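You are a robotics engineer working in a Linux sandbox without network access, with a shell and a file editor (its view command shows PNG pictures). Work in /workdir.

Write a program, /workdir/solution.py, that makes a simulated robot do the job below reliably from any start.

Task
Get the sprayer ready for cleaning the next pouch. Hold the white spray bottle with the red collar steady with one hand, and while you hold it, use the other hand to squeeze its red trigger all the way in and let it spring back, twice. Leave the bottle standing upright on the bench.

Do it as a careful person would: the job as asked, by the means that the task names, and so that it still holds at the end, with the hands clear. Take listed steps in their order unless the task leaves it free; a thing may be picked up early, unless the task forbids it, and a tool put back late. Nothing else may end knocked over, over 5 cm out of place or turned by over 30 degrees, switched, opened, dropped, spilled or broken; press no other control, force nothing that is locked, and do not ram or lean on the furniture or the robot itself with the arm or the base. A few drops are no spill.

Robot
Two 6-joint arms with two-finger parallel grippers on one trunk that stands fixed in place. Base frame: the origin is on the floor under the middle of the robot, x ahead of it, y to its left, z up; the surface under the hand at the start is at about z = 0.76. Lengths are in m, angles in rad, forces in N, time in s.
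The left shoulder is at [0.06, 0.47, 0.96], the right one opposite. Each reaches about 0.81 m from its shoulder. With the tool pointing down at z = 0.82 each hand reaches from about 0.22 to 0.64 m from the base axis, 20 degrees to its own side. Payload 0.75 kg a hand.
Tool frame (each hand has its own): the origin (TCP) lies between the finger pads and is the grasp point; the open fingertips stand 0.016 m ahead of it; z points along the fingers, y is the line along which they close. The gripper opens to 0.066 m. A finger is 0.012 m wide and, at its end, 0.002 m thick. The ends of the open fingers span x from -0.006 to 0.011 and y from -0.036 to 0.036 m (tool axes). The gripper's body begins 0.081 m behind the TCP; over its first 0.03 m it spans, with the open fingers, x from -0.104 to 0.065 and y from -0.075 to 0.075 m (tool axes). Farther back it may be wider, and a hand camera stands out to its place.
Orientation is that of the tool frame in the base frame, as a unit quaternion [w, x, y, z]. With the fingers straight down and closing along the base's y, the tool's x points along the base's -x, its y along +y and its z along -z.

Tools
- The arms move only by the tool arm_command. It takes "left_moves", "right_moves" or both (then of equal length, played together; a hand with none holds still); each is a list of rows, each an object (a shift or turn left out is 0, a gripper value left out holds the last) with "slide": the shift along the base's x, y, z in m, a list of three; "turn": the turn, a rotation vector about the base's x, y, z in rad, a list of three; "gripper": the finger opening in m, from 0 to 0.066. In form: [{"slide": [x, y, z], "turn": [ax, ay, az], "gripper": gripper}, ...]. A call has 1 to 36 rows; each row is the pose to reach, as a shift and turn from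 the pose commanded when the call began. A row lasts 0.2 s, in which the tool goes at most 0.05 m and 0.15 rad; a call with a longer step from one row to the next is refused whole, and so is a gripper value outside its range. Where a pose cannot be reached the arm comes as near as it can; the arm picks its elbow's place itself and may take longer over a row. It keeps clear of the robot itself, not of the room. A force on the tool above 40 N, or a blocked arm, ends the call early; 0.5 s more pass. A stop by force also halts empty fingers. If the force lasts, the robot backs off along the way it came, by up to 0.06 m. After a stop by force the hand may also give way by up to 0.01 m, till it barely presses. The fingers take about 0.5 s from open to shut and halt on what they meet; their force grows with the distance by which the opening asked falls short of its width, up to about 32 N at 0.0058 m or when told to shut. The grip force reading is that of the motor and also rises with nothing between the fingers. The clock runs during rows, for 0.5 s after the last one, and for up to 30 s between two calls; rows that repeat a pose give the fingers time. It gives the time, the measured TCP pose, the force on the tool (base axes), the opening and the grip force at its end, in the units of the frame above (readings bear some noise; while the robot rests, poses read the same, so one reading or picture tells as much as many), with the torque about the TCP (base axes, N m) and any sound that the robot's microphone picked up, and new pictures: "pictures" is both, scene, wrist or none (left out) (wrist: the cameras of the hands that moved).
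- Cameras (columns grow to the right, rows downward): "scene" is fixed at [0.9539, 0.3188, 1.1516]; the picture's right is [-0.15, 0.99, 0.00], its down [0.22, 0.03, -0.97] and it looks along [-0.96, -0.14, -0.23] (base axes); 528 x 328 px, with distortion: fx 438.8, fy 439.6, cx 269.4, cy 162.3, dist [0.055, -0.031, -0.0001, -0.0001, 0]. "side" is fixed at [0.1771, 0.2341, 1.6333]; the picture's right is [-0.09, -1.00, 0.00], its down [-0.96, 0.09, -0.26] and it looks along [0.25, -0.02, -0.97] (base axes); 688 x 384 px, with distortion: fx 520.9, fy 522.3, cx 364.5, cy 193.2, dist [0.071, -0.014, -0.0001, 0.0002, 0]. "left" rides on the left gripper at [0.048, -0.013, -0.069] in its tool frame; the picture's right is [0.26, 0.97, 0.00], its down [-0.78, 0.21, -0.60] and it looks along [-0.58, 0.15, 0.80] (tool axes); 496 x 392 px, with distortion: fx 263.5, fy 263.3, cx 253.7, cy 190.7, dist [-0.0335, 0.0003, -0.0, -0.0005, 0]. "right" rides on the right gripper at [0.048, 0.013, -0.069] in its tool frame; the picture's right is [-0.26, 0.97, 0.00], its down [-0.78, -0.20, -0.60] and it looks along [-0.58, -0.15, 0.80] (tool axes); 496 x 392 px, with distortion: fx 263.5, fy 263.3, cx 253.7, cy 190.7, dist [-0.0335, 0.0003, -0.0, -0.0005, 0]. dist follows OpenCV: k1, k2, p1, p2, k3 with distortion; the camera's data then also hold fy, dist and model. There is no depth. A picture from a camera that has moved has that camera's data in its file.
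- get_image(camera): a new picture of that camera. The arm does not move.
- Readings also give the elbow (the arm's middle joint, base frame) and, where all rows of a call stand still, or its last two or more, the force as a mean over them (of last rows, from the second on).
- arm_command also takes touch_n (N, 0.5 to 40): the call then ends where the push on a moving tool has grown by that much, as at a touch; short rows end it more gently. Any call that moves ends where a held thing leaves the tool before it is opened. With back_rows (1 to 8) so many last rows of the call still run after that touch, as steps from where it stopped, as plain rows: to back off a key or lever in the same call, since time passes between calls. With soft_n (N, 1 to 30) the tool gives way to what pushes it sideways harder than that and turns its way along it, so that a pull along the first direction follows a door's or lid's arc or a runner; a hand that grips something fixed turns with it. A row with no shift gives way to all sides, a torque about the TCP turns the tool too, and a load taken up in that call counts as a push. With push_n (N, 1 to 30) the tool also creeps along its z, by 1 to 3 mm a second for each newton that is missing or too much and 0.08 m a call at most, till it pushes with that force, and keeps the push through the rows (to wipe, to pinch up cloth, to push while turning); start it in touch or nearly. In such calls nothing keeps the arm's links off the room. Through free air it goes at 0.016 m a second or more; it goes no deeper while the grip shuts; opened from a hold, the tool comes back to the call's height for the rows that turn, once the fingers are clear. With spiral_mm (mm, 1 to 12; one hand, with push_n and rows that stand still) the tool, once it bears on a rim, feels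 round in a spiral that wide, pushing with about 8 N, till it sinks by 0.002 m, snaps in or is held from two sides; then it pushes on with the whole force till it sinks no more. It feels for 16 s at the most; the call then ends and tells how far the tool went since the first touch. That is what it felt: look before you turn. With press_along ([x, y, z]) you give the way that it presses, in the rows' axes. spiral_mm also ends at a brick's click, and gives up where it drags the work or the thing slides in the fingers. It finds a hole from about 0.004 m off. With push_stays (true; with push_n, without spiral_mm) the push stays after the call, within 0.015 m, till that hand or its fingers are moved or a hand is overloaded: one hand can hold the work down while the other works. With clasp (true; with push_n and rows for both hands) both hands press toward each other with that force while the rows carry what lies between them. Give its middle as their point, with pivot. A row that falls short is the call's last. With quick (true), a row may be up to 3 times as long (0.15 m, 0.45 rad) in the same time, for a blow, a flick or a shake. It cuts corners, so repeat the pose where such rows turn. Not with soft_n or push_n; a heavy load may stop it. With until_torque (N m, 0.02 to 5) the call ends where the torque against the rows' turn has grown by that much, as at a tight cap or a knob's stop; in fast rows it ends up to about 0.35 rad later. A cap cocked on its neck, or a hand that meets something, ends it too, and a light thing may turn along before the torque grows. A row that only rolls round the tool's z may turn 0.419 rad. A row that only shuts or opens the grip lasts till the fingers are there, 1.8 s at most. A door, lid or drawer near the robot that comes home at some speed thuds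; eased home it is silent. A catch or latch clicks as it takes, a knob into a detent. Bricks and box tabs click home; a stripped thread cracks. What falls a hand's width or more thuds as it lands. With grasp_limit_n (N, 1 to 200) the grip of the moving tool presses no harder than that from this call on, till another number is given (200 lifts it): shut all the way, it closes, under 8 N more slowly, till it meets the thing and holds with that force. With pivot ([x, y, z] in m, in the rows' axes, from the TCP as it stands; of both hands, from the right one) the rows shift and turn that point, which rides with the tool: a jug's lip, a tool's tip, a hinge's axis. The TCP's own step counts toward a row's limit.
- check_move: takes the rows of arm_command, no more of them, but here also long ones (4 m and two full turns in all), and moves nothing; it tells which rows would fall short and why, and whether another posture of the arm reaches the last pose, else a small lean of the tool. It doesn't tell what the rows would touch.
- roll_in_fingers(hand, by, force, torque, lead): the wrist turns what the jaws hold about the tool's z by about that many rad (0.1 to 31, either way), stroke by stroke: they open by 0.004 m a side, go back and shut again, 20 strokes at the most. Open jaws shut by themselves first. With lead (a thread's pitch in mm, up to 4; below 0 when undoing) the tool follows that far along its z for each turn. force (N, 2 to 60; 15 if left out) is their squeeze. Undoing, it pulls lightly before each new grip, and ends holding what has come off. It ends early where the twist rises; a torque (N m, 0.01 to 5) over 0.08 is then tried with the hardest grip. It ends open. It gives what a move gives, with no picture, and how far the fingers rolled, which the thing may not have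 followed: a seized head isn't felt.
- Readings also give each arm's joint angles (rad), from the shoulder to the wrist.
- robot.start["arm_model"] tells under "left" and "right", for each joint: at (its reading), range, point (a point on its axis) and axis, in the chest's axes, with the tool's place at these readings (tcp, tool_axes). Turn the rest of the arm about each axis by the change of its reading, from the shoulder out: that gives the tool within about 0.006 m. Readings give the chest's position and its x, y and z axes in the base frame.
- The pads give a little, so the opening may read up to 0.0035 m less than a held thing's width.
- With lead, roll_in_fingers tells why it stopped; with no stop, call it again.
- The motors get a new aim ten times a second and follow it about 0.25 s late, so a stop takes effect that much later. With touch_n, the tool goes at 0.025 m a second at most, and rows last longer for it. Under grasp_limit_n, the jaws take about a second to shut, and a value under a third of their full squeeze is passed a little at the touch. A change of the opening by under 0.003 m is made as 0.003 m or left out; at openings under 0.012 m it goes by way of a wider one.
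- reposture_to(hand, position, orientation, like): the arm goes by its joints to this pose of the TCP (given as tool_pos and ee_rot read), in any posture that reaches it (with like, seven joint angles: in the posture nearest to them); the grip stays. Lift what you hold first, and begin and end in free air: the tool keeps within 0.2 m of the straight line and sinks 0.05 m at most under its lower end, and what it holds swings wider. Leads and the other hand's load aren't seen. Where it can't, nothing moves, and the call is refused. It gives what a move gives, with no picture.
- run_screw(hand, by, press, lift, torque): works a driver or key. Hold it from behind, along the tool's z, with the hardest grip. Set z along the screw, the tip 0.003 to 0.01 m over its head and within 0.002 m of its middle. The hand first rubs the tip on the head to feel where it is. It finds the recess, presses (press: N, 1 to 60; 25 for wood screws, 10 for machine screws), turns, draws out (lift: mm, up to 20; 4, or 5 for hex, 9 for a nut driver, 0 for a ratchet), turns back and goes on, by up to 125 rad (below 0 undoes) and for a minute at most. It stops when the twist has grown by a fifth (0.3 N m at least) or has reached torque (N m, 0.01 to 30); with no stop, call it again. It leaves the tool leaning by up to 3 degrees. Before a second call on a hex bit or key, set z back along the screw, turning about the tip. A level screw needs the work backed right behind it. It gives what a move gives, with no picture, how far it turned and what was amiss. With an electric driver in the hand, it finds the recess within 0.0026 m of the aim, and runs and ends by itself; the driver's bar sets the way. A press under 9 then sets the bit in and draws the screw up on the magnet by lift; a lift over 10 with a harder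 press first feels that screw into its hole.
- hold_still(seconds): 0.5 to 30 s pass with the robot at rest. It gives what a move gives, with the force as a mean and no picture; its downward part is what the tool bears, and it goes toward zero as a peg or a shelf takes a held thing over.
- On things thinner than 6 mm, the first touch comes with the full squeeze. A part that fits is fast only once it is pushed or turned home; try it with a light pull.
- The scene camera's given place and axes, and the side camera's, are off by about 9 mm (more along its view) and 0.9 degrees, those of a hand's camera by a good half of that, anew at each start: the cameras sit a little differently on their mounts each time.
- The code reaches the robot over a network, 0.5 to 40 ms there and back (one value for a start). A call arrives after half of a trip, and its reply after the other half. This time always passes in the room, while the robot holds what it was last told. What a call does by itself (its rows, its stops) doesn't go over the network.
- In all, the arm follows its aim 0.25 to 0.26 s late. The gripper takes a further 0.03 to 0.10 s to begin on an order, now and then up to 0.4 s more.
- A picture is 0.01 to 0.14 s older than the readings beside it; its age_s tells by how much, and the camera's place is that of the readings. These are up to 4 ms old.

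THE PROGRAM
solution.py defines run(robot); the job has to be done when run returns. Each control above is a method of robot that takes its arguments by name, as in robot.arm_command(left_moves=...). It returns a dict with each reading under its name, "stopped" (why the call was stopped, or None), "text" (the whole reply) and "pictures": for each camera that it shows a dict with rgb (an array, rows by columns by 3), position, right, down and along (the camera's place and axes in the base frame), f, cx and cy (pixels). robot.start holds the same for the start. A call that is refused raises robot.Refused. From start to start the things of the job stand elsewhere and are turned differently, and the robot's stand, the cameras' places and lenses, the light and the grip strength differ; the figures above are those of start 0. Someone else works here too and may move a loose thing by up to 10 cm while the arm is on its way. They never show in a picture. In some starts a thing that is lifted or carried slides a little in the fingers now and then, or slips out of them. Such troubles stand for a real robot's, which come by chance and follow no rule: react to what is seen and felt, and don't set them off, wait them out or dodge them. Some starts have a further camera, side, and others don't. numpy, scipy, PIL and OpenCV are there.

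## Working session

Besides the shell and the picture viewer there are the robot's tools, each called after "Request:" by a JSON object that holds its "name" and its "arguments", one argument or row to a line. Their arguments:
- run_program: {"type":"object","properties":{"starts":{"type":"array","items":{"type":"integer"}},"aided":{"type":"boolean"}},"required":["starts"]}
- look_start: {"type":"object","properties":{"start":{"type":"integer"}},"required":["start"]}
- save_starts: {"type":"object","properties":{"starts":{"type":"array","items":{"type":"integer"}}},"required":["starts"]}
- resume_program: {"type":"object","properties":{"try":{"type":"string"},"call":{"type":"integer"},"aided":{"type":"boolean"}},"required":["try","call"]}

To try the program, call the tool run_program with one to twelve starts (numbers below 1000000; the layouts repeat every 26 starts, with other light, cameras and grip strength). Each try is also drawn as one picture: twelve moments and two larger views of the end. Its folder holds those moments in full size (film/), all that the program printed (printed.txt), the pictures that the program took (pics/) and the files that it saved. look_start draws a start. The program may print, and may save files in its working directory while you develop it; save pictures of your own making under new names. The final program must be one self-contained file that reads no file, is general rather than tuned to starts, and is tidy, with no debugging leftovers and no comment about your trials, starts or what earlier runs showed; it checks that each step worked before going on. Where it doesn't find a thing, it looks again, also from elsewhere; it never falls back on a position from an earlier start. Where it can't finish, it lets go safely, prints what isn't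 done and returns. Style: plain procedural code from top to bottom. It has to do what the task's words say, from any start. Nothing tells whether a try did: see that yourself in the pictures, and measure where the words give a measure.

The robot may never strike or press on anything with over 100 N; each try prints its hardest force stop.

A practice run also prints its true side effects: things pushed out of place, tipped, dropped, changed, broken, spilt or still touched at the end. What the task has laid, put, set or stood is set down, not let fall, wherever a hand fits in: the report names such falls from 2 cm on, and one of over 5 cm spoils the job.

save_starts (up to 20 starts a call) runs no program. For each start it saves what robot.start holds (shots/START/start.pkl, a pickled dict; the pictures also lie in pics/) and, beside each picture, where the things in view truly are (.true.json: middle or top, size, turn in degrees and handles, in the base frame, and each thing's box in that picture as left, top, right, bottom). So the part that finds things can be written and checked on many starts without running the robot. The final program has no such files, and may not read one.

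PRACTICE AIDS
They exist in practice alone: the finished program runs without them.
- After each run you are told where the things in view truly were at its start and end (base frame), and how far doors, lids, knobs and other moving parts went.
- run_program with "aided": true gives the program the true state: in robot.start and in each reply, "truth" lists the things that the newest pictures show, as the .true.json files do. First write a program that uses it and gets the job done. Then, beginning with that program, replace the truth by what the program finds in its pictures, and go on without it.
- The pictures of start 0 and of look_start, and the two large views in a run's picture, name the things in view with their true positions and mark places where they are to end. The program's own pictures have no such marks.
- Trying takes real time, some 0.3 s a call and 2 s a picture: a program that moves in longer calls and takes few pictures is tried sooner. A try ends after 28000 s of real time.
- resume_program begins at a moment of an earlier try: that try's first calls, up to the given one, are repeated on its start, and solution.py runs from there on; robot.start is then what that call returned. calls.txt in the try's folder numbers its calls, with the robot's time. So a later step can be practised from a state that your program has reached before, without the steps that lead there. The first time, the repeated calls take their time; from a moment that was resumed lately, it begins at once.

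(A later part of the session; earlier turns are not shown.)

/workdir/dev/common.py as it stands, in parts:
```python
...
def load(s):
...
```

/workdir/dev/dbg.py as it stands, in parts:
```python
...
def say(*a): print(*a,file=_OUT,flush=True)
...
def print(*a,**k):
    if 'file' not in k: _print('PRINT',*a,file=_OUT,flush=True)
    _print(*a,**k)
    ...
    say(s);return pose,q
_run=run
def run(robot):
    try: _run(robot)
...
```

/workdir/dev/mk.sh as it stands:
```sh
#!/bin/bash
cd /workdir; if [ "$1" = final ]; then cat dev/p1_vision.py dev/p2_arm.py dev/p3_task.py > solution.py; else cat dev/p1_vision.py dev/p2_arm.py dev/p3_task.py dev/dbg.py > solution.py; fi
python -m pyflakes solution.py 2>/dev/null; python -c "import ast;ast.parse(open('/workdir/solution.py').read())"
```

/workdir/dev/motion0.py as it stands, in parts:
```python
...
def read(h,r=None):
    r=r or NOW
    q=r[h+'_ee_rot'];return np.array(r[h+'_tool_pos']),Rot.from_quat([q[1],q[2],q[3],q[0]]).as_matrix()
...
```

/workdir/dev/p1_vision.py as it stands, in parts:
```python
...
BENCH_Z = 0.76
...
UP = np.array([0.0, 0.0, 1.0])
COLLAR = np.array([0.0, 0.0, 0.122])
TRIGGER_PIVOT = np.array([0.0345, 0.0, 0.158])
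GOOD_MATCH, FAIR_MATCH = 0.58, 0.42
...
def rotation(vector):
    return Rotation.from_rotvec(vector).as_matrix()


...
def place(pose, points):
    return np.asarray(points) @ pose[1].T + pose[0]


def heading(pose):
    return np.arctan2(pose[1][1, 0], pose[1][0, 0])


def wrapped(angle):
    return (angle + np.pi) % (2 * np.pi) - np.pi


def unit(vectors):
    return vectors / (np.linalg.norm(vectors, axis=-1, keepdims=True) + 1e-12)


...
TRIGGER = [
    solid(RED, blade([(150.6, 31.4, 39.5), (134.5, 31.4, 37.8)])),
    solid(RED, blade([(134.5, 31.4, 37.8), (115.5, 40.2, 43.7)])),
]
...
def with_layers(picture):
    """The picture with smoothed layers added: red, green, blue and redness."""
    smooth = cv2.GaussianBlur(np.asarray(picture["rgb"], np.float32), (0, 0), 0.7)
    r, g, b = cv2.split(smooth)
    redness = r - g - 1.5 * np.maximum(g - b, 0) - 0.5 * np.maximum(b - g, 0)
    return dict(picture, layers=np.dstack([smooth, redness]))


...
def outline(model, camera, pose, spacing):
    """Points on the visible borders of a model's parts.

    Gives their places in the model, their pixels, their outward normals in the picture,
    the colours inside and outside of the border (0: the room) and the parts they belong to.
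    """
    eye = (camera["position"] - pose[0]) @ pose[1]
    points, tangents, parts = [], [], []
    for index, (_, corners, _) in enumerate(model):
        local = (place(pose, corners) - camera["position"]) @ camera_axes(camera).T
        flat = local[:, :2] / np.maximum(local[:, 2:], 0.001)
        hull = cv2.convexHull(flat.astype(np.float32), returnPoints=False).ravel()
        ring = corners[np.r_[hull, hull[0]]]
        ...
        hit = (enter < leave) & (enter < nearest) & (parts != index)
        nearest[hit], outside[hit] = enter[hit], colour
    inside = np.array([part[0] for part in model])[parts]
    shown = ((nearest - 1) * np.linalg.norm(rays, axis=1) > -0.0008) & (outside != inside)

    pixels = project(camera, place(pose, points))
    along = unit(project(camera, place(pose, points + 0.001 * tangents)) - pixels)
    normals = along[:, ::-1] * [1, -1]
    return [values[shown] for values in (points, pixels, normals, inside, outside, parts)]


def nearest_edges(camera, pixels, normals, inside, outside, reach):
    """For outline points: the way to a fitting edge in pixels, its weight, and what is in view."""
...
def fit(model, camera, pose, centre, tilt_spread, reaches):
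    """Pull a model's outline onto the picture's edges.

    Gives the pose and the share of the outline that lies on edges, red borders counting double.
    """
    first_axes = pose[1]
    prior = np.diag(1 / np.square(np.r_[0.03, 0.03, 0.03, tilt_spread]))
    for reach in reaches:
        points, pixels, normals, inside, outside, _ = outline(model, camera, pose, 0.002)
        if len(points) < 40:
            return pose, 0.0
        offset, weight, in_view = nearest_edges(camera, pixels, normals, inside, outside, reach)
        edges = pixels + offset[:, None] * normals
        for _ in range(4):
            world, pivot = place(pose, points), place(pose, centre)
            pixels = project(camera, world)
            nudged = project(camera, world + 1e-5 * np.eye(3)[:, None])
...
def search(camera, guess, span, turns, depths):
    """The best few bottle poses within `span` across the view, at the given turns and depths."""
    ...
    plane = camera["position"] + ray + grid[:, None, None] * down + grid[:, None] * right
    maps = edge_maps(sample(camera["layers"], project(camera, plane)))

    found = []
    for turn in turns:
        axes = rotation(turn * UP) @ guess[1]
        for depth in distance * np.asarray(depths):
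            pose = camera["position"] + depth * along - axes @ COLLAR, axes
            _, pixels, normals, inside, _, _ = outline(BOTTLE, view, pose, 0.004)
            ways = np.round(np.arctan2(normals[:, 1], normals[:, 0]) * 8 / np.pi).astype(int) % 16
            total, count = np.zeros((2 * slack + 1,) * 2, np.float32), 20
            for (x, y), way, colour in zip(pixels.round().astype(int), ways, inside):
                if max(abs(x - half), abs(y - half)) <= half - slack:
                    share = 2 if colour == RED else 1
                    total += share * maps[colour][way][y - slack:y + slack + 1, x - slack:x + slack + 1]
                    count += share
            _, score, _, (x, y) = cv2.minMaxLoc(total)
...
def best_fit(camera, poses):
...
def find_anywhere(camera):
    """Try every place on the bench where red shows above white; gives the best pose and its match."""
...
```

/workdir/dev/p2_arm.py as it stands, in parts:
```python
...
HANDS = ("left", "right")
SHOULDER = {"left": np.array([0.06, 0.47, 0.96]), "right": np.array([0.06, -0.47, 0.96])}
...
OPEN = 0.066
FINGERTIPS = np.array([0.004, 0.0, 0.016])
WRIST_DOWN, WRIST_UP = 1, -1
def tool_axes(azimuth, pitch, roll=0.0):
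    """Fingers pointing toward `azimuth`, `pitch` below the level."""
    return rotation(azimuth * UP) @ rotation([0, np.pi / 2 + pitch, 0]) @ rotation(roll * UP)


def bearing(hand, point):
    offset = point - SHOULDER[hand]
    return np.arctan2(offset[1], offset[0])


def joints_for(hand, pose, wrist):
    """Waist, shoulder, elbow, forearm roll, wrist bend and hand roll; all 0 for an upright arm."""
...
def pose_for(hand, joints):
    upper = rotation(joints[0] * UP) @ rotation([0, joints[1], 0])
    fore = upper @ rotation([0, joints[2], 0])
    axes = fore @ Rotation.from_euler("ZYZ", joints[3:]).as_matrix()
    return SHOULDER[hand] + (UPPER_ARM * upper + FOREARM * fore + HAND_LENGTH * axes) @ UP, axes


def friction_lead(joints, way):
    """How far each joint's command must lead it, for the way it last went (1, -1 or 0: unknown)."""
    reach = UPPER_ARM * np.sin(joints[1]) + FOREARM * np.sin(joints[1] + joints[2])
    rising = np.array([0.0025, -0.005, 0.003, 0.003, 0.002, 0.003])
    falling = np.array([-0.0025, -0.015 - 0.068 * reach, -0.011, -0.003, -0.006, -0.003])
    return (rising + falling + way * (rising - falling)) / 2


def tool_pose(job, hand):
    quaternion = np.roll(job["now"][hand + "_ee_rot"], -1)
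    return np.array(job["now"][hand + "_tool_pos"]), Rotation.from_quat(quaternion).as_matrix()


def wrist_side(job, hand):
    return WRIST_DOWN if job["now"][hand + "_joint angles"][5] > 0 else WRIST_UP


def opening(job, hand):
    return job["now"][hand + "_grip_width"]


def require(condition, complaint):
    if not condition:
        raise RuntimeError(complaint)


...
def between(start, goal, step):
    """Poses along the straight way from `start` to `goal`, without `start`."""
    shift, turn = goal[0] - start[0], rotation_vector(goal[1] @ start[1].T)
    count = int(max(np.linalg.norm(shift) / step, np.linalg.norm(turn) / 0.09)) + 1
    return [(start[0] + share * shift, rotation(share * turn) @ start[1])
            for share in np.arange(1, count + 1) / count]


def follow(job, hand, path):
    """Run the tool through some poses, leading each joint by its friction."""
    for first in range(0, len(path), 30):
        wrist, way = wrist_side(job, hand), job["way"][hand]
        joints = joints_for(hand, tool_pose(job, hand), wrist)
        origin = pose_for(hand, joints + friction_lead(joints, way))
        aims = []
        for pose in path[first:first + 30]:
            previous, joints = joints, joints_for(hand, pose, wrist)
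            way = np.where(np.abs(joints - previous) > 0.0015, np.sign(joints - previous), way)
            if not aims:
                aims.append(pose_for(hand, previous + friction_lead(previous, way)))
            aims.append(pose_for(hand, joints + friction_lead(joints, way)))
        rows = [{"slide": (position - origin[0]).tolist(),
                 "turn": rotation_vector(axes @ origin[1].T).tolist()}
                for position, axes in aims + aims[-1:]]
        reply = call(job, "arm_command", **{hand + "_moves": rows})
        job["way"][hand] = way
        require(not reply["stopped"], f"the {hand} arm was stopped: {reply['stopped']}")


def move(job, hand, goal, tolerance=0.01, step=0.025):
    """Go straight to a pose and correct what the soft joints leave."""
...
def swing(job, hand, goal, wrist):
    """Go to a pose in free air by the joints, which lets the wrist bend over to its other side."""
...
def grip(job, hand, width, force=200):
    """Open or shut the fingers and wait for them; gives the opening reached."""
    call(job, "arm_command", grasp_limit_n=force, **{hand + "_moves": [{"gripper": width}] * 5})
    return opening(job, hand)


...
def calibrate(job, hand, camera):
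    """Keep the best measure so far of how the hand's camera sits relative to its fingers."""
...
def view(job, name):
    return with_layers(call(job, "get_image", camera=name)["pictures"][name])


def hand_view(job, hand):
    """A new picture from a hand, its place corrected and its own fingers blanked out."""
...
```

View /tmp/a.png

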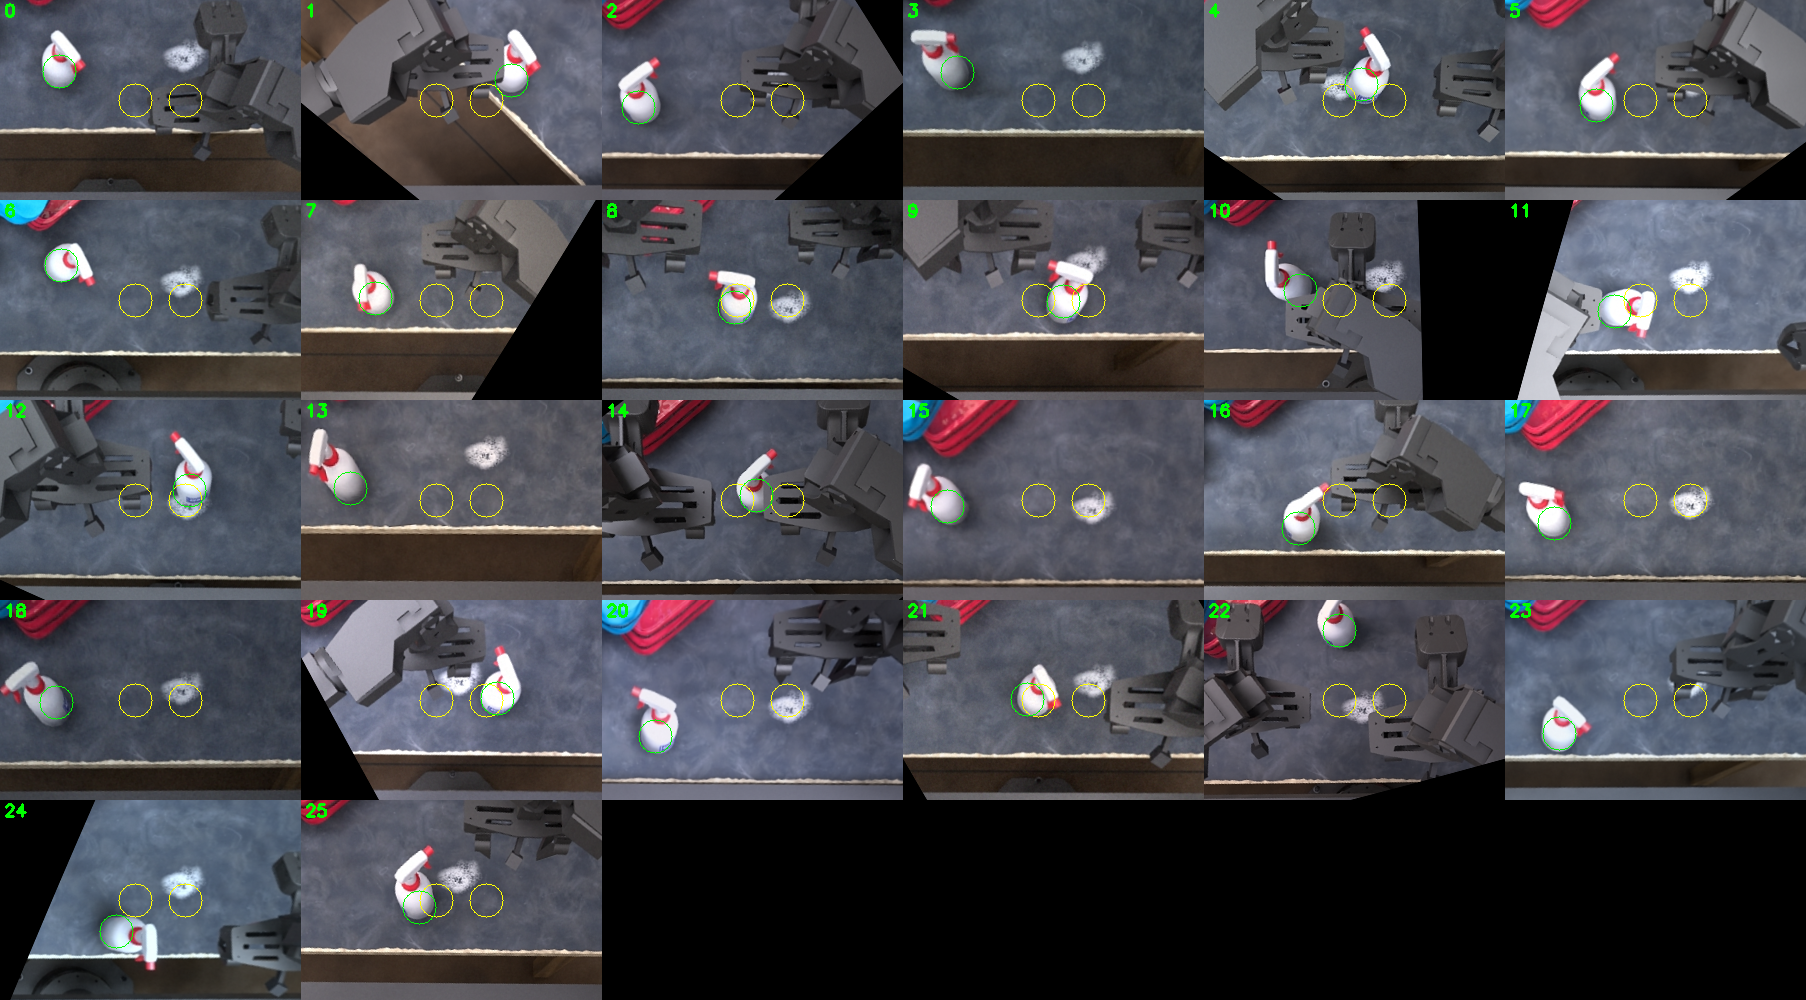

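```bash
cd /workdir/dev; cat > p3_task.py <<'E'

def look(job, hand, roughly=None):
    """Update where this hand sees the bottle: where it last saw it, or around a rough pose."""
    camera, guess = hand_view(job, hand), roughly or job["seen"][hand]
    pose, match = best_fit(camera, [guess])
    if roughly or match < GOOD_MATCH:
        others = search(camera, guess, 0.07, [-0.15, 0, 0.15], np.geomspace(0.72, 1.35, 13))
        pose, match = best_fit(camera, [guess] + others)
    if roughly and match < GOOD_MATCH:
        pose, match = find_anywhere(camera)
    require(match > (GOOD_MATCH if roughly else FAIR_MATCH), f"the {hand} hand has lost sight of the bottle")
    require(roughly or np.linalg.norm(place(pose, COLLAR) - place(guess, COLLAR)) < 0.03, "the bottle has moved")
    job["seen"][hand] = pose
    return camera, pose


def overlook(job, hand, point, radius):
    """Hold the hand high, `radius` from its shoulder, looking down toward a point."""
    azimuth = bearing(hand, point)
    position = SHOULDER[hand] + rotation(azimuth * UP) @ [radius, 0, 0.09]
    if np.linalg.norm(tool_pose(job, hand)[0] - position) > 0.02:
        swing(job, hand, (position, tool_axes(azimuth, np.radians(78))), WRIST_DOWN)


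def park(job, hand, ahead=0.4):
    overlook(job, hand, np.array([ahead, 0, 0]), 0.22)


def locate(job):
    """Find the standing bottle with any camera, swivelling the arms between the rounds."""
    for ahead in (0.4, 0.75, 0.2):
        for hand in HANDS:
            park(job, hand, ahead)
        for name in job["cameras"]:
            pose, match = find_anywhere(hand_view(job, name) if name in HANDS else view(job, name))
            if match > GOOD_MATCH:
                return np.r_[pose[0][:2], BENCH_Z], rotation(heading(pose) * UP)
    raise RuntimeError("no standing spray bottle is in sight")


def look_from_above(job, hand, bottle):
    distance = np.linalg.norm((bottle[0] - SHOULDER[hand])[:2])
    overlook(job, hand, bottle[0], np.clip(distance - 0.13, 0.18, 0.5))
    return look(job, hand, roughly=bottle)[1]


# ---------------------------------------------------------------- reaching for the bottle

SAFE_Z = 1.01
STAND_OFF = 0.09
HEAD_TIPS = np.array([0.002, 0.0, 0.156])
BODY_GRASP = np.array([0.008, 0.0046, 0.082]), tool_axes(np.radians(30), np.radians(17))
TRIGGER_GRASP = np.array([0.0125, -0.008, 0.126]), tool_axes(np.radians(-90), np.radians(15))


def grasp_pose(bottle, grasp, back=0.0, up=0.0):
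    """The tool's pose for a grasp (fingertips and tool axes in the bottle's frame), or short of it."""
    axes = bottle[1] @ grasp[1]
    return place(bottle, grasp[0]) - axes @ (FINGERTIPS + [0, 0, back]) + up * UP, axes


def reachable(hand, poses, wrist):
    """Whether the arm can pass through these poses well inside its joints' ranges."""
    joints = np.array([joints_for(hand, pose, wrist) for pose in poses])
    return (np.all(np.abs(joints) >= [0, 0, 0.5, 0, 0.22, 0])
            and np.all(np.abs(joints) < [2.5, 1.35, 2.65, 2.9, 2.0, 2.9])
            and np.all(np.abs(np.diff(joints, axis=0)) < 1.5))


def approach(job, hand, grasp, stages):
    """Close in by stages (distance left, miss allowed sideways), with a look after every move."""
    for back, allowed in stages:
        goal = grasp_pose(job["seen"][hand], grasp, back)
        for _ in range(5):
            follow(job, hand, between(tool_pose(job, hand), goal, 0.004 + back / 6))
            goal = grasp_pose(look(job, hand)[1], grasp, back)
            miss = np.abs((tool_pose(job, hand)[0] - goal[0]) @ goal[1])
            if np.all(miss < allowed + np.array([0.002, 0, 0.002])):
                break
        else:
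            raise RuntimeError(f"the {hand} hand cannot line up with the bottle")


def withdraw(job, hand):
    """Open the hand, draw it straight back from the bottle, raise it and park it."""
    if opening(job, hand) < OPEN - 0.0005:
        require(grip(job, hand, OPEN) > OPEN - 0.002, f"the {hand} hand does not open")
    position, axes = tool_pose(job, hand)
    if position[2] < SAFE_Z - 0.03:
        clear = position - 0.045 * axes[:, 2]
        move(job, hand, (clear, axes), step=0.008)
        inward = 0.05 * unit((SHOULDER[hand] - clear)[:2])
        move(job, hand, (np.r_[clear[:2] + inward, SAFE_Z], axes))
    park(job, hand)


# ---------------------------------------------------------------- turning and shifting the bottle

LIFT = 0.016


def change(bottle, goal):
    """The shift over the bench and the turn that take the bottle to the goal."""
    return (goal[0] - bottle[0]) * [1, 1, 0], wrapped(heading(goal) - heading(bottle))


def slight(shift, turn):
    return np.linalg.norm(shift) < 0.018 and abs(turn) < 0.12


def carry_plan(hand, bottle, goal):
    """A grasp on the head and equal steps that reach the goal, or else part of the way; or None."""
    shift, turn = change(bottle, goal)
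    both_ways = turn, turn - np.copysign(2 * np.pi, turn)
    for part, angles in ((1, both_ways), (0, both_ways), (1, [turn / 2]), (1, [0]), (0.5, [0])):
        for pitch, angle, azimuth in product((90, 80, 100, 70, 110, 60, 50, 40), angles, (0, np.pi)):
            grasp = HEAD_TIPS, tool_axes(azimuth, np.radians(pitch))
            count = int(max(part * np.linalg.norm(shift) / 0.04, abs(angle) / 0.8)) + 1
            way = [(bottle[0] + share * part * shift, bottle[1] @ rotation(share * angle * UP))
                   for share in np.linspace(0, 1, count + 1)]
            poses = [grasp_pose(pose, grasp, 0.045) for pose in way]
            if not slight(part * shift, angle) and reachable(hand, poses, WRIST_DOWN):
                return grasp, part * shift / count, angle / count, count
    return None


def set_down(job, hand):
    """Lower the bottle until the bench stops it."""
    for depth in (LIFT, 0.006, 0.006, 0.006, 0.006):
        position, axes = tool_pose(job, hand)
        follow(job, hand, between((position, axes), (position - depth * UP, axes), 0.003))
        if position[2] - tool_pose(job, hand)[0][2] < depth / 2:
            break


def carry(job, hand, grasp, shift, turn, count):
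    """Take the bottle by the sides of its head and move it step by step, just clear of the bench."""
    move(job, hand, grasp_pose(job["seen"][hand], grasp, 0.045, 0.015))
    look(job, hand)
    approach(job, hand, grasp, [(0.03, 0.005), (0, 0.003)])
    position, axes = tool_pose(job, hand)
    foot, upright = job["seen"][hand]
    held_foot, held_axes = (foot - position) @ axes, axes.T @ upright
    require(0.012 < grip(job, hand, 0) < 0.026, "the bottle's head is not between the fingers")
    job["homes"].setdefault(hand, (foot, upright))
    try:
        for step in range(count + 1):
            axes = upright @ rotation(step * turn * UP) @ held_axes.T
            move(job, hand, (foot + step * shift + LIFT * UP - axes @ held_foot, axes), 0.006, 0.008)
            position, axes = tool_pose(job, hand)
            job["seen"][hand] = position + axes @ held_foot, axes @ held_axes
            slide = (look(job, hand)[1][0] - position) @ axes - held_foot
            require(opening(job, hand) > 0.01 and np.linalg.norm(slide) < 0.012, "the bottle has slipped")
    finally:
        if opening(job, hand) > 0.01:
            set_down(job, hand)
    withdraw(job, hand)


def suits_both_hands(bottle, margin):
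    """Whether both hands get at the bottle from the robot's side, even if it is `margin` off."""
    if abs(wrapped(heading(bottle) - np.radians(33))) > np.radians(15 if margin else 30):
        return False
    if margin and bottle[0] @ [1, 0.6, 0] > 0.49:
        return False
    return all(reachable(hand, [grasp_pose((bottle[0] + margin * offset, bottle[1]), grasp, back)
                                for back in (STAND_OFF, 0)], WRIST_UP)
               for offset in np.array([[1, 0, 0], [-1, 0, 0], [0, 1, 0], [0, -1, 0]])
               for hand, grasp in (("right", BODY_GRASP), ("left", TRIGGER_GRASP)))


def work_pose(bottle, margin):
    """The nearest pose that suits both hands, no nearer to the bench's edge unless it is far off."""
    shifts = sorted(0.02 * np.array(list(product(range(-8, 6), range(-15, 16), [0]))), key=np.linalg.norm)
    for shift, degrees in product(shifts, (32, 24, 40)):
        pose = bottle[0] + shift, bottle[1] @ rotation((np.radians(degrees) - heading(bottle)) * UP)
        if (shift[0] >= 0 or pose[0][0] > 0.44) and suits_both_hands(pose, margin):
            return pose
    raise RuntimeError("no place near the bottle suits both hands")


def present(job, bottle, margin):
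    """Turn and, if need be, shift the bottle so that both hands get at it."""
    for hand in sorted(HANDS, key=lambda name: np.linalg.norm(bottle[0] - SHOULDER[name])):
        seen = look_from_above(job, hand, bottle)
        goal = work_pose(seen, margin)
        if slight(*change(seen, goal)):
            return
        plan = carry_plan(hand, seen, goal)
        if plan:
            carry(job, hand, *plan)
            return
        park(job, hand)
    raise RuntimeError("the bottle's head is out of reach")


def put_back(job):
    """Undo the carrying with the hands that did it, and see that the bottle stands."""
    for _ in range(5):
        bottle = locate(job)
        if not job["homes"]:
            return
        hand, home = list(job["homes"].items())[-1]
        seen = look_from_above(job, hand, bottle)
        if slight(*change(seen, home)):
            del job["homes"][hand]
        else:
            plan = carry_plan(hand, seen, home)
            require(plan, "the bottle's place is out of reach")
            carry(job, hand, *plan)
    raise RuntimeError("the bottle is not yet back in its place")


# ---------------------------------------------------------------- holding and squeezing

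STROKES = 2


def face_bottle(job, hand, grasp, bottle):
    """Turn the hand level, bring it down a hand's width from the bottle, and look."""
    position, axes = grasp_pose(bottle, grasp, STAND_OFF, 0.02)
    swing(job, hand, (np.r_[position[:2], SAFE_Z], axes), WRIST_UP)
    move(job, hand, (position, axes))
    return look(job, hand, roughly=bottle)[1]


def hold(job, bottle):
    """Grip the bottle's body with the right hand; gives the width held."""
    seen = face_bottle(job, "right", BODY_GRASP, bottle)
    require(suits_both_hands(seen, 0), "the bottle stands badly for two hands")
    approach(job, "right", BODY_GRASP, [(0.075, 0.008), (0.05, 0.004), (0.028, 0.0018), (0.012, 0.0018), (0, 0.002)])
    width = grip(job, "right", 0.05)
    miss = tool_pose(job, "right")[0] - grasp_pose(look(job, "right")[1], BODY_GRASP)[0]
    require(0.058 < width < OPEN - 0.0005 and np.linalg.norm(miss) < 0.008, "the right hand has no firm hold")
    return width


def squeeze(job, held_width):
    """One stroke: pinch trigger and collar together, then open. It counts if two of three signs agree."""
    width = grip(job, "left", 0.03)
    clicked = "click" in job["now"]["text"]
    require(abs(opening(job, "right") - held_width) < 0.003, "the right hand has lost its hold")
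    signs = [clicked, 0.043 < width < 0.05, trigger_angle(*look(job, "left")) >= 18]
    require(sum(signs) >= 2, "the trigger did not go all the way in")
    job["strokes"] += 1
    grip(job, "left", OPEN)
    require(trigger_angle(*look(job, "left")) <= 4, "the trigger did not spring back")


def hold_and_pump(job):
    bottle, margin = locate(job), 0.02 + 0.005 * len(job["troubles"])
    if job["troubles"] or not suits_both_hands(bottle, margin):
        present(job, bottle, margin)
        bottle = locate(job)
    require(suits_both_hands(bottle, 0), "the bottle stands badly for two hands")
    held_width = hold(job, bottle)
    face_bottle(job, "left", TRIGGER_GRASP, bottle)
    approach(job, "left", TRIGGER_GRASP, [(0.07, 0.008), (0.04, 0.004), (0.022, 0.002), (0, 0.0025)])
    while job["strokes"] < STROKES:
        squeeze(job, held_width)


# ---------------------------------------------------------------- the job

def attempt(job, step, *arguments):
    """Run a step and tell whether it worked; notes the reason if not."""
    try:
        step(job, *arguments)
    except (RuntimeError, job["robot"].Refused) as trouble:
        job["troubles"].append(str(trouble))
        return False
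    return True


def persist(job, step):
    """Try a step several times; both hands let go and withdraw after every try."""
    for _ in range(6):
        worked = attempt(job, step)
        clear = [attempt(job, withdraw, hand) or attempt(job, withdraw, hand) for hand in HANDS]
        if worked or not all(clear):
            return worked and all(clear)
    return False


def run(robot):
    job = dict(robot=robot, now=dict(robot.start), strokes=0, troubles=[], seen={}, homes={},
               way={hand: np.zeros(6) for hand in HANDS},
               mount={hand: dict(match=-1) for hand in HANDS},
               cameras=[name for name in ("side", "scene") + HANDS if name in robot.start["pictures"]])
    for hand in HANDS:
        calibrate(job, hand, with_layers(robot.start["pictures"][hand]))

    if not persist(job, hold_and_pump):
        print(f"Not done: {job['strokes']} of {STROKES} strokes made; {job['troubles'][-1]}.")
    if not persist(job, put_back):
        print(f"Not done: leaving the bottle upright in its place; {job['troubles'][-1]}.")
E
python - <<'E'
s=open('p1_vision.py').read()
s+='''

def trigger_angle(camera, bottle):
    """How many degrees the trigger is pressed in, from a close view of its side."""
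    def match(degrees):
        turn = rotation([0, np.radians(degrees), 0])
        pose = place(bottle, TRIGGER_PIVOT - turn @ TRIGGER_PIVOT), bottle[1] @ turn
        offset, weight, in_view = nearest_edges(camera, *outline(TRIGGER, camera, pose, 0.001)[1:], 4)
        return (weight * np.exp(-offset ** 2 / 8)).sum() / max(in_view.sum(), 20)

    return max(range(-4, 27, 2), key=match)
'''
s=s.replace('''    Gives their places in the model, their pixels, their outward normals in the picture,
    the colours inside and outside of the border (0: the room) and the parts they belong to.''','''    Gives their places in the model, their pixels, their outward normals in the picture,
    and the colours inside and outside of the border (0: the room).''')
s=s.replace("(points, pixels, normals, inside, outside, parts)]","(points, pixels, normals, inside, outside)]")
s=s.replace("points, pixels, normals, inside, outside, _ = outline","points, pixels, normals, inside, outside = outline")
s=s.replace("_, pixels, normals, inside, _, _ = outline","_, pixels, normals, inside, _ = outline")
open('p1_vision.py','w').write(s)
s=open('p2_arm.py').read()
a=s.index("    for first in range(0, len(path), 30):");b=s.index("        rows = [")
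s=s[:a]+'''    for first in range(0, len(path), 16):
        wrist, way = wrist_side(job, hand), job["way"][hand]
        joints = joints_for(hand, tool_pose(job, hand), wrist)
        origin = pose_for(hand, joints + friction_lead(joints, way))
        aims = []
        for pose in path[first:first + 16]:
            previous, joints = joints, joints_for(hand, pose, wrist)
            turning = (np.abs(joints - previous) > 0.0015) & (np.sign(joints - previous) != way)
            if turning.any():
                way = np.where(turning, np.sign(joints - previous), way)
                aims.append(pose_for(hand, previous + friction_lead(previous, way)))
            aims.append(pose_for(hand, joints + friction_lead(joints, way)))
'''+s[b:]
open('p2_arm.py','w').write(s)
s=open('dbg.py').read()
s=s.replace("_run=run\n",'''_at=attempt
def attempt(job,step,*a):
    ok=_at(job,step,*a)
    if not ok: print('TROUBLE',len(_LOG),step.__name__,job['troubles'][-1][:150])
    return ok
_ta=trigger_angle
def trigger_angle(*a):
    r=_ta(*a);say('   trigger seen',r);return r
_cp=carry_plan
def carry_plan(*a):
    r=_cp(*a);say('   PLAN',a[0],r and (np.round(r[0][1][:,2],2).tolist(),np.round(r[1]*r[3],3).tolist(),round(np.degrees(r[2]*r[3]))));return r
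_run=run
''')
open('dbg.py','w').write(s)
E
./mk.sh
cat > brief.py <<'E'
import sys,pickle,numpy as np,re
for d in sys.argv[1:]:
    L,V=pickle.load(open(d+'/log.pkl','rb'));T=open(d+'/trace.txt').read()
    tr=[(i+1,t) for i,(c,r) in enumerate(L) for t in r.get('truth',[]) if t['name']=='spray bottle']
    jumps=[(b[0],np.round(np.subtract(b[1]['centre'],a[1]['centre']),3).tolist()) for a,b in zip(tr,tr[1:]) if np.linalg.norm(np.subtract(a[1]['centre'],b[1]['centre']))>.006 and max(a[1]['centre'][2],b[1]['centre'][2])<.826]
    best={}
    for c,p,q in V: best[c.get('n')]=max(q,best.get(c.get('n'),0))
    print(d.split('/')[-1],'calls',len(L),'minq %.2f'%min(best.values()),'maxtilt',max([t['tilt'] for _,t in tr] or [None]),'jumps',jumps,'trig',re.findall(r'trigger seen (\S+)',T),'clicks',T.count('click'),
      'w',re.findall(r'grip<(?:squeeze|hold) .*?w=(0.0[45]\d*|0.06[0-5]\d*) g=(\S+)',T),'appr',[T.count('approach<'+k+' ') for k in('carry','hold','hold_and_pump')])
    for l in T.split('\n'):
        if 'PLAN' in l or 'PRINT' in l or 'REFUSED' in l or ('>>' in l and 'click' not in l): print('     ',l.strip()[:190])
E
```

```text
(no output)
```

Request:
{"name": "run_program", "arguments": {
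  "starts": [0,1,2,20,22,12],
  "aided": true
}}

```text
start 0: the program ran to its end; ended at 133 s after 108 calls; force stops 0; side effects: none; picture: runs/010_start0/film.png
truly, at the start (base frame, m): spray bottle middle [0.418, 0.201, 0.823], turned -141.0 degrees; spray trigger middle [0.389, 0.178, 0.895], turned to -0.0 degrees (shut 0.0, open 20.0); spray head middle [0.406, 0.192, 0.912], turned -141.0 degrees; tape roll on its spool middle [0.524, 0.419, 0.842], turned 94.0 degrees; teal plastic cup middle [0.508, 0.362, 0.831], turned -90.0 degrees; wooden toggle middle [0.421, 0.357, 0.762], turned -152.0 degrees; tape dispenser middle [0.53, 0.392, 0.805], turned -90.0 degrees; tailor's chalk middle [0.457, 0.5, 0.763], turned -10.0 degrees; deep teal pouch middle [0.648, 0.332, 0.87]; small toothbrush for seams middle [0.489, 0.51, 0.764], turned -16.0 degrees; navy wiping rag middle [0.555, 0.513, 0.763], its own corners [[0.484, 0.532, 0.763], [0.489, 0.476, 0.761], [0.601, 0.45, 0.761], [0.607, 0.567, 0.761]], 100% lying open; gas lighter middle [0.49, 0.585, 0.766], turned -111.0 degrees; slim red pouch middle [0.657, 0.207, 0.818]; shallow teal pouch middle [0.727, 0.358, 0.82]; slim red pouch middle [0.657, 0.207, 0.779]
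truly, at the end (base frame, m): spray bottle middle [0.424, 0.204, 0.823], turned -141.0 degrees; spray trigger middle [0.395, 0.181, 0.895], turned to -0.0 degrees (shut 0.0, open 20.0); spray head middle [0.412, 0.194, 0.912], turned -141.0 degrees; wooden toggle middle [0.421, 0.357, 0.762], turned -152.0 degrees; teal plastic cup middle [0.508, 0.362, 0.831], turned -90.0 degrees; tape roll on its spool middle [0.524, 0.419, 0.842], turned 94.0 degrees; snippet of thread middle [0.439, 0.47, 0.76]; snippet of thread middle [0.426, 0.511, 0.76]; tape dispenser middle [0.53, 0.392, 0.805], turned -90.0 degrees; tailor's chalk middle [0.457, 0.5, 0.763], turned -10.0 degrees
truly, parts that move: spray trigger turns from 0 (shut) to 20 (open) degrees: -0 at the start, -0 to 20 on the way, -0 at the end

start 1: the program ran to its end; ended at 135 s after 102 calls; force stops 0; side effects: none; picture: runs/010_start1/film.png
truly, at the start (base frame, m): spray bottle middle [0.4, -0.1, 0.823], turned -145.0 degrees; spray trigger middle [0.369, -0.121, 0.895], turned to -0.0 degrees (shut 0.0, open 20.0); spray head middle [0.387, -0.108, 0.912], turned -145.0 degrees; wooden toggle middle [0.585, -0.01, 0.762], turned 163.0 degrees; teal plastic cup middle [0.651, -0.067, 0.831], turned -135.0 degrees
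truly, at the end (base frame, m): spray bottle middle [0.395, -0.091, 0.823], turned -152.0 degrees; spray trigger middle [0.362, -0.109, 0.895], turned to -0.0 degrees (shut 0.0, open 20.0); spray head middle [0.382, -0.098, 0.912], turned -152.0 degrees
truly, parts that move: spray trigger turns from 0 (shut) to 20 (open) degrees: -0 at the start, -0 to 20 on the way, -0 at the end

start 2: the program ran to its end; ended at 114 s after 93 calls; force stops 0; side effects: none; picture: runs/010_start2/film.png
truly, at the start (base frame, m): spray bottle middle [0.346, 0.247, 0.823], turned -54.0 degrees; spray trigger middle [0.368, 0.217, 0.895], turned to -0.0 degrees (shut 0.0, open 20.0); spray head middle [0.355, 0.235, 0.912], turned -54.0 degrees; tape roll on its spool middle [0.474, 0.469, 0.842], turned 94.0 degrees; teal plastic cup middle [0.458, 0.412, 0.831], turned -90.0 degrees; wooden toggle middle [0.371, 0.407, 0.762], turned -152.0 degrees; tape dispenser middle [0.48, 0.442, 0.805], turned -90.0 degrees; tailor's chalk middle [0.407, 0.55, 0.763], turned -10.0 degrees; deep teal pouch middle [0.598, 0.382, 0.87]; small toothbrush for seams middle [0.439, 0.56, 0.764], turned -16.0 degrees; navy wiping rag middle [0.505, 0.563, 0.763], its own corners [[0.434, 0.582, 0.763], [0.439, 0.526, 0.761], [0.551, 0.5, 0.761], [0.557, 0.617, 0.761]], 100% lying open; gas lighter middle [0.44, 0.635, 0.766], turned -111.0 degrees; lighter key middle [0.448, 0.671, 0.766], slid to -0.0 (shut 0.0, open 0.005); slim red pouch middle [0.607, 0.257, 0.818]; shallow teal pouch middle [0.677, 0.408, 0.82]; slim red pouch middle [0.607, 0.257, 0.779]
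truly, at the end (base frame, m): spray bottle middle [0.344, 0.243, 0.823], turned -54.0 degrees; spray trigger middle [0.365, 0.213, 0.895], turned to -0.0 degrees (shut 0.0, open 20.0); spray head middle [0.352, 0.231, 0.912], turned -54.0 degrees; wooden toggle middle [0.371, 0.407, 0.762], turned -152.0 degrees; teal plastic cup middle [0.458, 0.412, 0.831], turned -90.0 degrees; tape roll on its spool middle [0.474, 0.469, 0.842], turned 94.0 degrees; tape dispenser middle [0.48, 0.442, 0.805], turned -90.0 degrees; snippet of thread middle [0.389, 0.52, 0.76]; tailor's chalk middle [0.407, 0.55, 0.763], turned -10.0 degrees; deep teal pouch middle [0.598, 0.382, 0.87]
truly, parts that move: spray trigger turns from 0 (shut) to 20 (open) degrees: -0 at the start, -0 to 20 on the way, -0 at the end; lighter key slides from 0 (shut) to 5 (open) mm: -0 at the start, -0 to -0 on the way, -0 at the end

start 20: the program ran to its end; ended at 119 s after 94 calls; force stops 0; side effects: none; picture: runs/010_start20/film.png
truly, at the start (base frame, m): spray bottle middle [0.287, 0.213, 0.823], turned 67.0 degrees; spray trigger middle [0.302, 0.247, 0.895], turned to -0.0 degrees (shut 0.0, open 20.0); spray head middle [0.293, 0.227, 0.912], turned 67.0 degrees; tape roll on its spool middle [0.424, 0.419, 0.842], turned 94.0 degrees; teal plastic cup middle [0.408, 0.362, 0.831], turned -90.0 degrees; tape dispenser middle [0.43, 0.392, 0.805], turned -90.0 degrees; slim red pouch middle [0.557, 0.208, 0.818]; wooden toggle middle [0.321, 0.357, 0.762], turned -152.0 degrees; deep teal pouch middle [0.548, 0.332, 0.87]; tailor's chalk middle [0.357, 0.5, 0.763], turned -10.0 degrees; slim red pouch middle [0.557, 0.207, 0.779]; small toothbrush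 for seams middle [0.389, 0.51, 0.764], turned -16.0 degrees; gas lighter middle [0.39, 0.585, 0.766], turned -111.0 degrees; navy wiping rag middle [0.455, 0.513, 0.763], its own corners [[0.384, 0.532, 0.763], [0.389, 0.476, 0.761], [0.501, 0.45, 0.761], [0.507, 0.567, 0.761]], 100% lying open
truly, at the end (base frame, m): spray bottle middle [0.291, 0.213, 0.823], turned 67.0 degrees; spray trigger middle [0.306, 0.247, 0.895], turned to -0.0 degrees (shut 0.0, open 20.0); spray head middle [0.297, 0.226, 0.912], turned 67.0 degrees; teal plastic cup middle [0.408, 0.362, 0.831], turned -90.0 degrees; wooden toggle middle [0.321, 0.357, 0.762], turned -152.0 degrees; tape roll on its spool middle [0.424, 0.419, 0.842], turned 94.0 degrees; tape dispenser middle [0.43, 0.392, 0.805], turned -90.0 degrees; snippet of thread middle [0.339, 0.47, 0.76]; tailor's chalk middle [0.357, 0.5, 0.763], turned -10.0 degrees; deep teal pouch middle [0.548, 0.332, 0.87]; small toothbrush for seams middle [0.389, 0.51, 0.764], turned -16.0 degrees; slim red pouch middle [0.557, 0.208, 0.818]; navy wiping rag middle [0.455, 0.513, 0.763], its own corners [[0.384, 0.532, 0.763], [0.389, 0.476, 0.761], [0.501, 0.45, 0.761], [0.507, 0.567, 0.761]], 100% lying open; gas lighter middle [0.39, 0.585, 0.766], turned -111.0 degrees
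truly, parts that move: spray trigger turns from 0 (shut) to 20 (open) degrees: -0 at the start, -0 to 20 on the way, -0 at the end; lighter key slides from 0 (shut) to 5 (open) mm: -0 at the start, -0 to -0 on the way, -0 at the end

start 22: the program ran to its end; ended at 136 s after 115 calls; force stops 1, the hardest at 40 N; side effects: none; picture: runs/010_start22/film.png
truly, at the start (base frame, m): spray bottle middle [0.5, 0.049, 0.823], turned -33.0 degrees; spray trigger middle [0.531, 0.029, 0.895], turned to -0.0 degrees (shut 0.0, open 20.0); spray head middle [0.513, 0.041, 0.912], turned -33.0 degrees; slim red pouch middle [0.557, 0.258, 0.818]; teal plastic cup middle [0.408, 0.412, 0.831], turned -90.0 degrees; slim red pouch middle [0.557, 0.257, 0.779]; deep teal pouch middle [0.548, 0.382, 0.87]; wooden toggle middle [0.321, 0.407, 0.762], turned -152.0 degrees; tape roll on its spool middle [0.424, 0.469, 0.842], turned 94.0 degrees; tape dispenser middle [0.43, 0.442, 0.805], turned -90.0 degrees
truly, at the end (base frame, m): spray bottle middle [0.485, 0.055, 0.823], turned 31.0 degrees; spray trigger middle [0.517, 0.074, 0.895], turned to -0.0 degrees (shut 0.0, open 20.0); teal plastic cup middle [0.408, 0.412, 0.831], turned -90.0 degrees; wooden toggle middle [0.321, 0.407, 0.762], turned -152.0 degrees; tape roll on its spool middle [0.424, 0.469, 0.842], turned 94.0 degrees; tape dispenser middle [0.43, 0.442, 0.805], turned -90.0 degrees; spray head middle [0.498, 0.063, 0.912], turned 31.0 degrees; deep teal pouch middle [0.548, 0.382, 0.87]; tailor's chalk middle [0.357, 0.55, 0.763], turned -10.0 degrees; slim red pouch middle [0.557, 0.258, 0.818]; small toothbrush for seams middle [0.389, 0.56, 0.764], turned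 -16.0 degrees; slim red pouch middle [0.557, 0.257, 0.779]
truly, parts that move: spray trigger turns from 0 (shut) to 20 (open) degrees: -0 at the start, -0 to 20 on the way, -0 at the end; kitchen scale tare button slides from 0 (shut) to 2 (open) mm: -0 at the start, -0 to -0 on the way, -0 at the end
TROUBLE 15 hold_and_pump the bottle has slipped
TROUBLE 37 hold_and_pump the left arm was stopped: stopped in row 5 (left hand): the force on the tool passed its limit at 40 N (the readings are from after the stop); the com
TROUBLE 94 put_back the bottle's place is out of reach
TROUBLE 98 put_back the bottle's place is out of reach
TROUBLE 102 put_back the bottle's place is out of reach
TROUBLE 106 put_back the bottle's place is out of reach
TROUBLE 110 put_back the bottle's place is out of reach
TROUBLE 114 put_back the bottle's place is out of reach
Not done: leaving the bottle upright in its place; the bottle's place is out of reach.

start 12: the program ran to its end; ended at 55 s after 45 calls; force stops 0; side effects: none; picture: runs/010_start12/film.png
truly, at the start (base frame, m): spray bottle middle [0.38, -0.058, 0.823], turned 40.0 degrees; spray trigger middle [0.409, -0.034, 0.895], turned to -0.0 degrees (shut 0.0, open 20.0); spray head middle [0.392, -0.048, 0.912], turned 40.0 degrees; slim red pouch middle [0.557, 0.208, 0.818]; teal plastic cup middle [0.408, 0.362, 0.831], turned -90.0 degrees; kitchen scale tare button middle [0.634, -0.325, 0.779], slid to -0.0 (shut 0.0, open 0.002); deep teal pouch middle [0.548, 0.332, 0.87]; slim red pouch middle [0.557, 0.207, 0.779]; wooden toggle middle [0.321, 0.357, 0.762], turned -152.0 degrees
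truly, at the end (base frame, m): spray bottle middle [0.38, -0.055, 0.823], turned 40.0 degrees; spray trigger middle [0.408, -0.031, 0.895], turned to -0.0 degrees (shut 0.0, open 20.0); teal plastic cup middle [0.408, 0.362, 0.831], turned -90.0 degrees; wooden toggle middle [0.321, 0.357, 0.762], turned -152.0 degrees; spray head middle [0.391, -0.046, 0.912], turned 40.0 degrees; tape roll on its spool middle [0.424, 0.419, 0.842], turned 94.0 degrees; tape dispenser middle [0.43, 0.392, 0.805], turned -90.0 degrees; deep teal pouch middle [0.548, 0.332, 0.87]; slim red pouch middle [0.557, 0.208, 0.818]
truly, parts that move: spray trigger turns from 0 (shut) to 20 (open) degrees: -0 at the start, -0 to 20 on the way, -0 at the end; kitchen scale tare button slides from 0 (shut) to 2 (open) mm: -0 at the start, -0 to -0 on the way, -0 at the end
```

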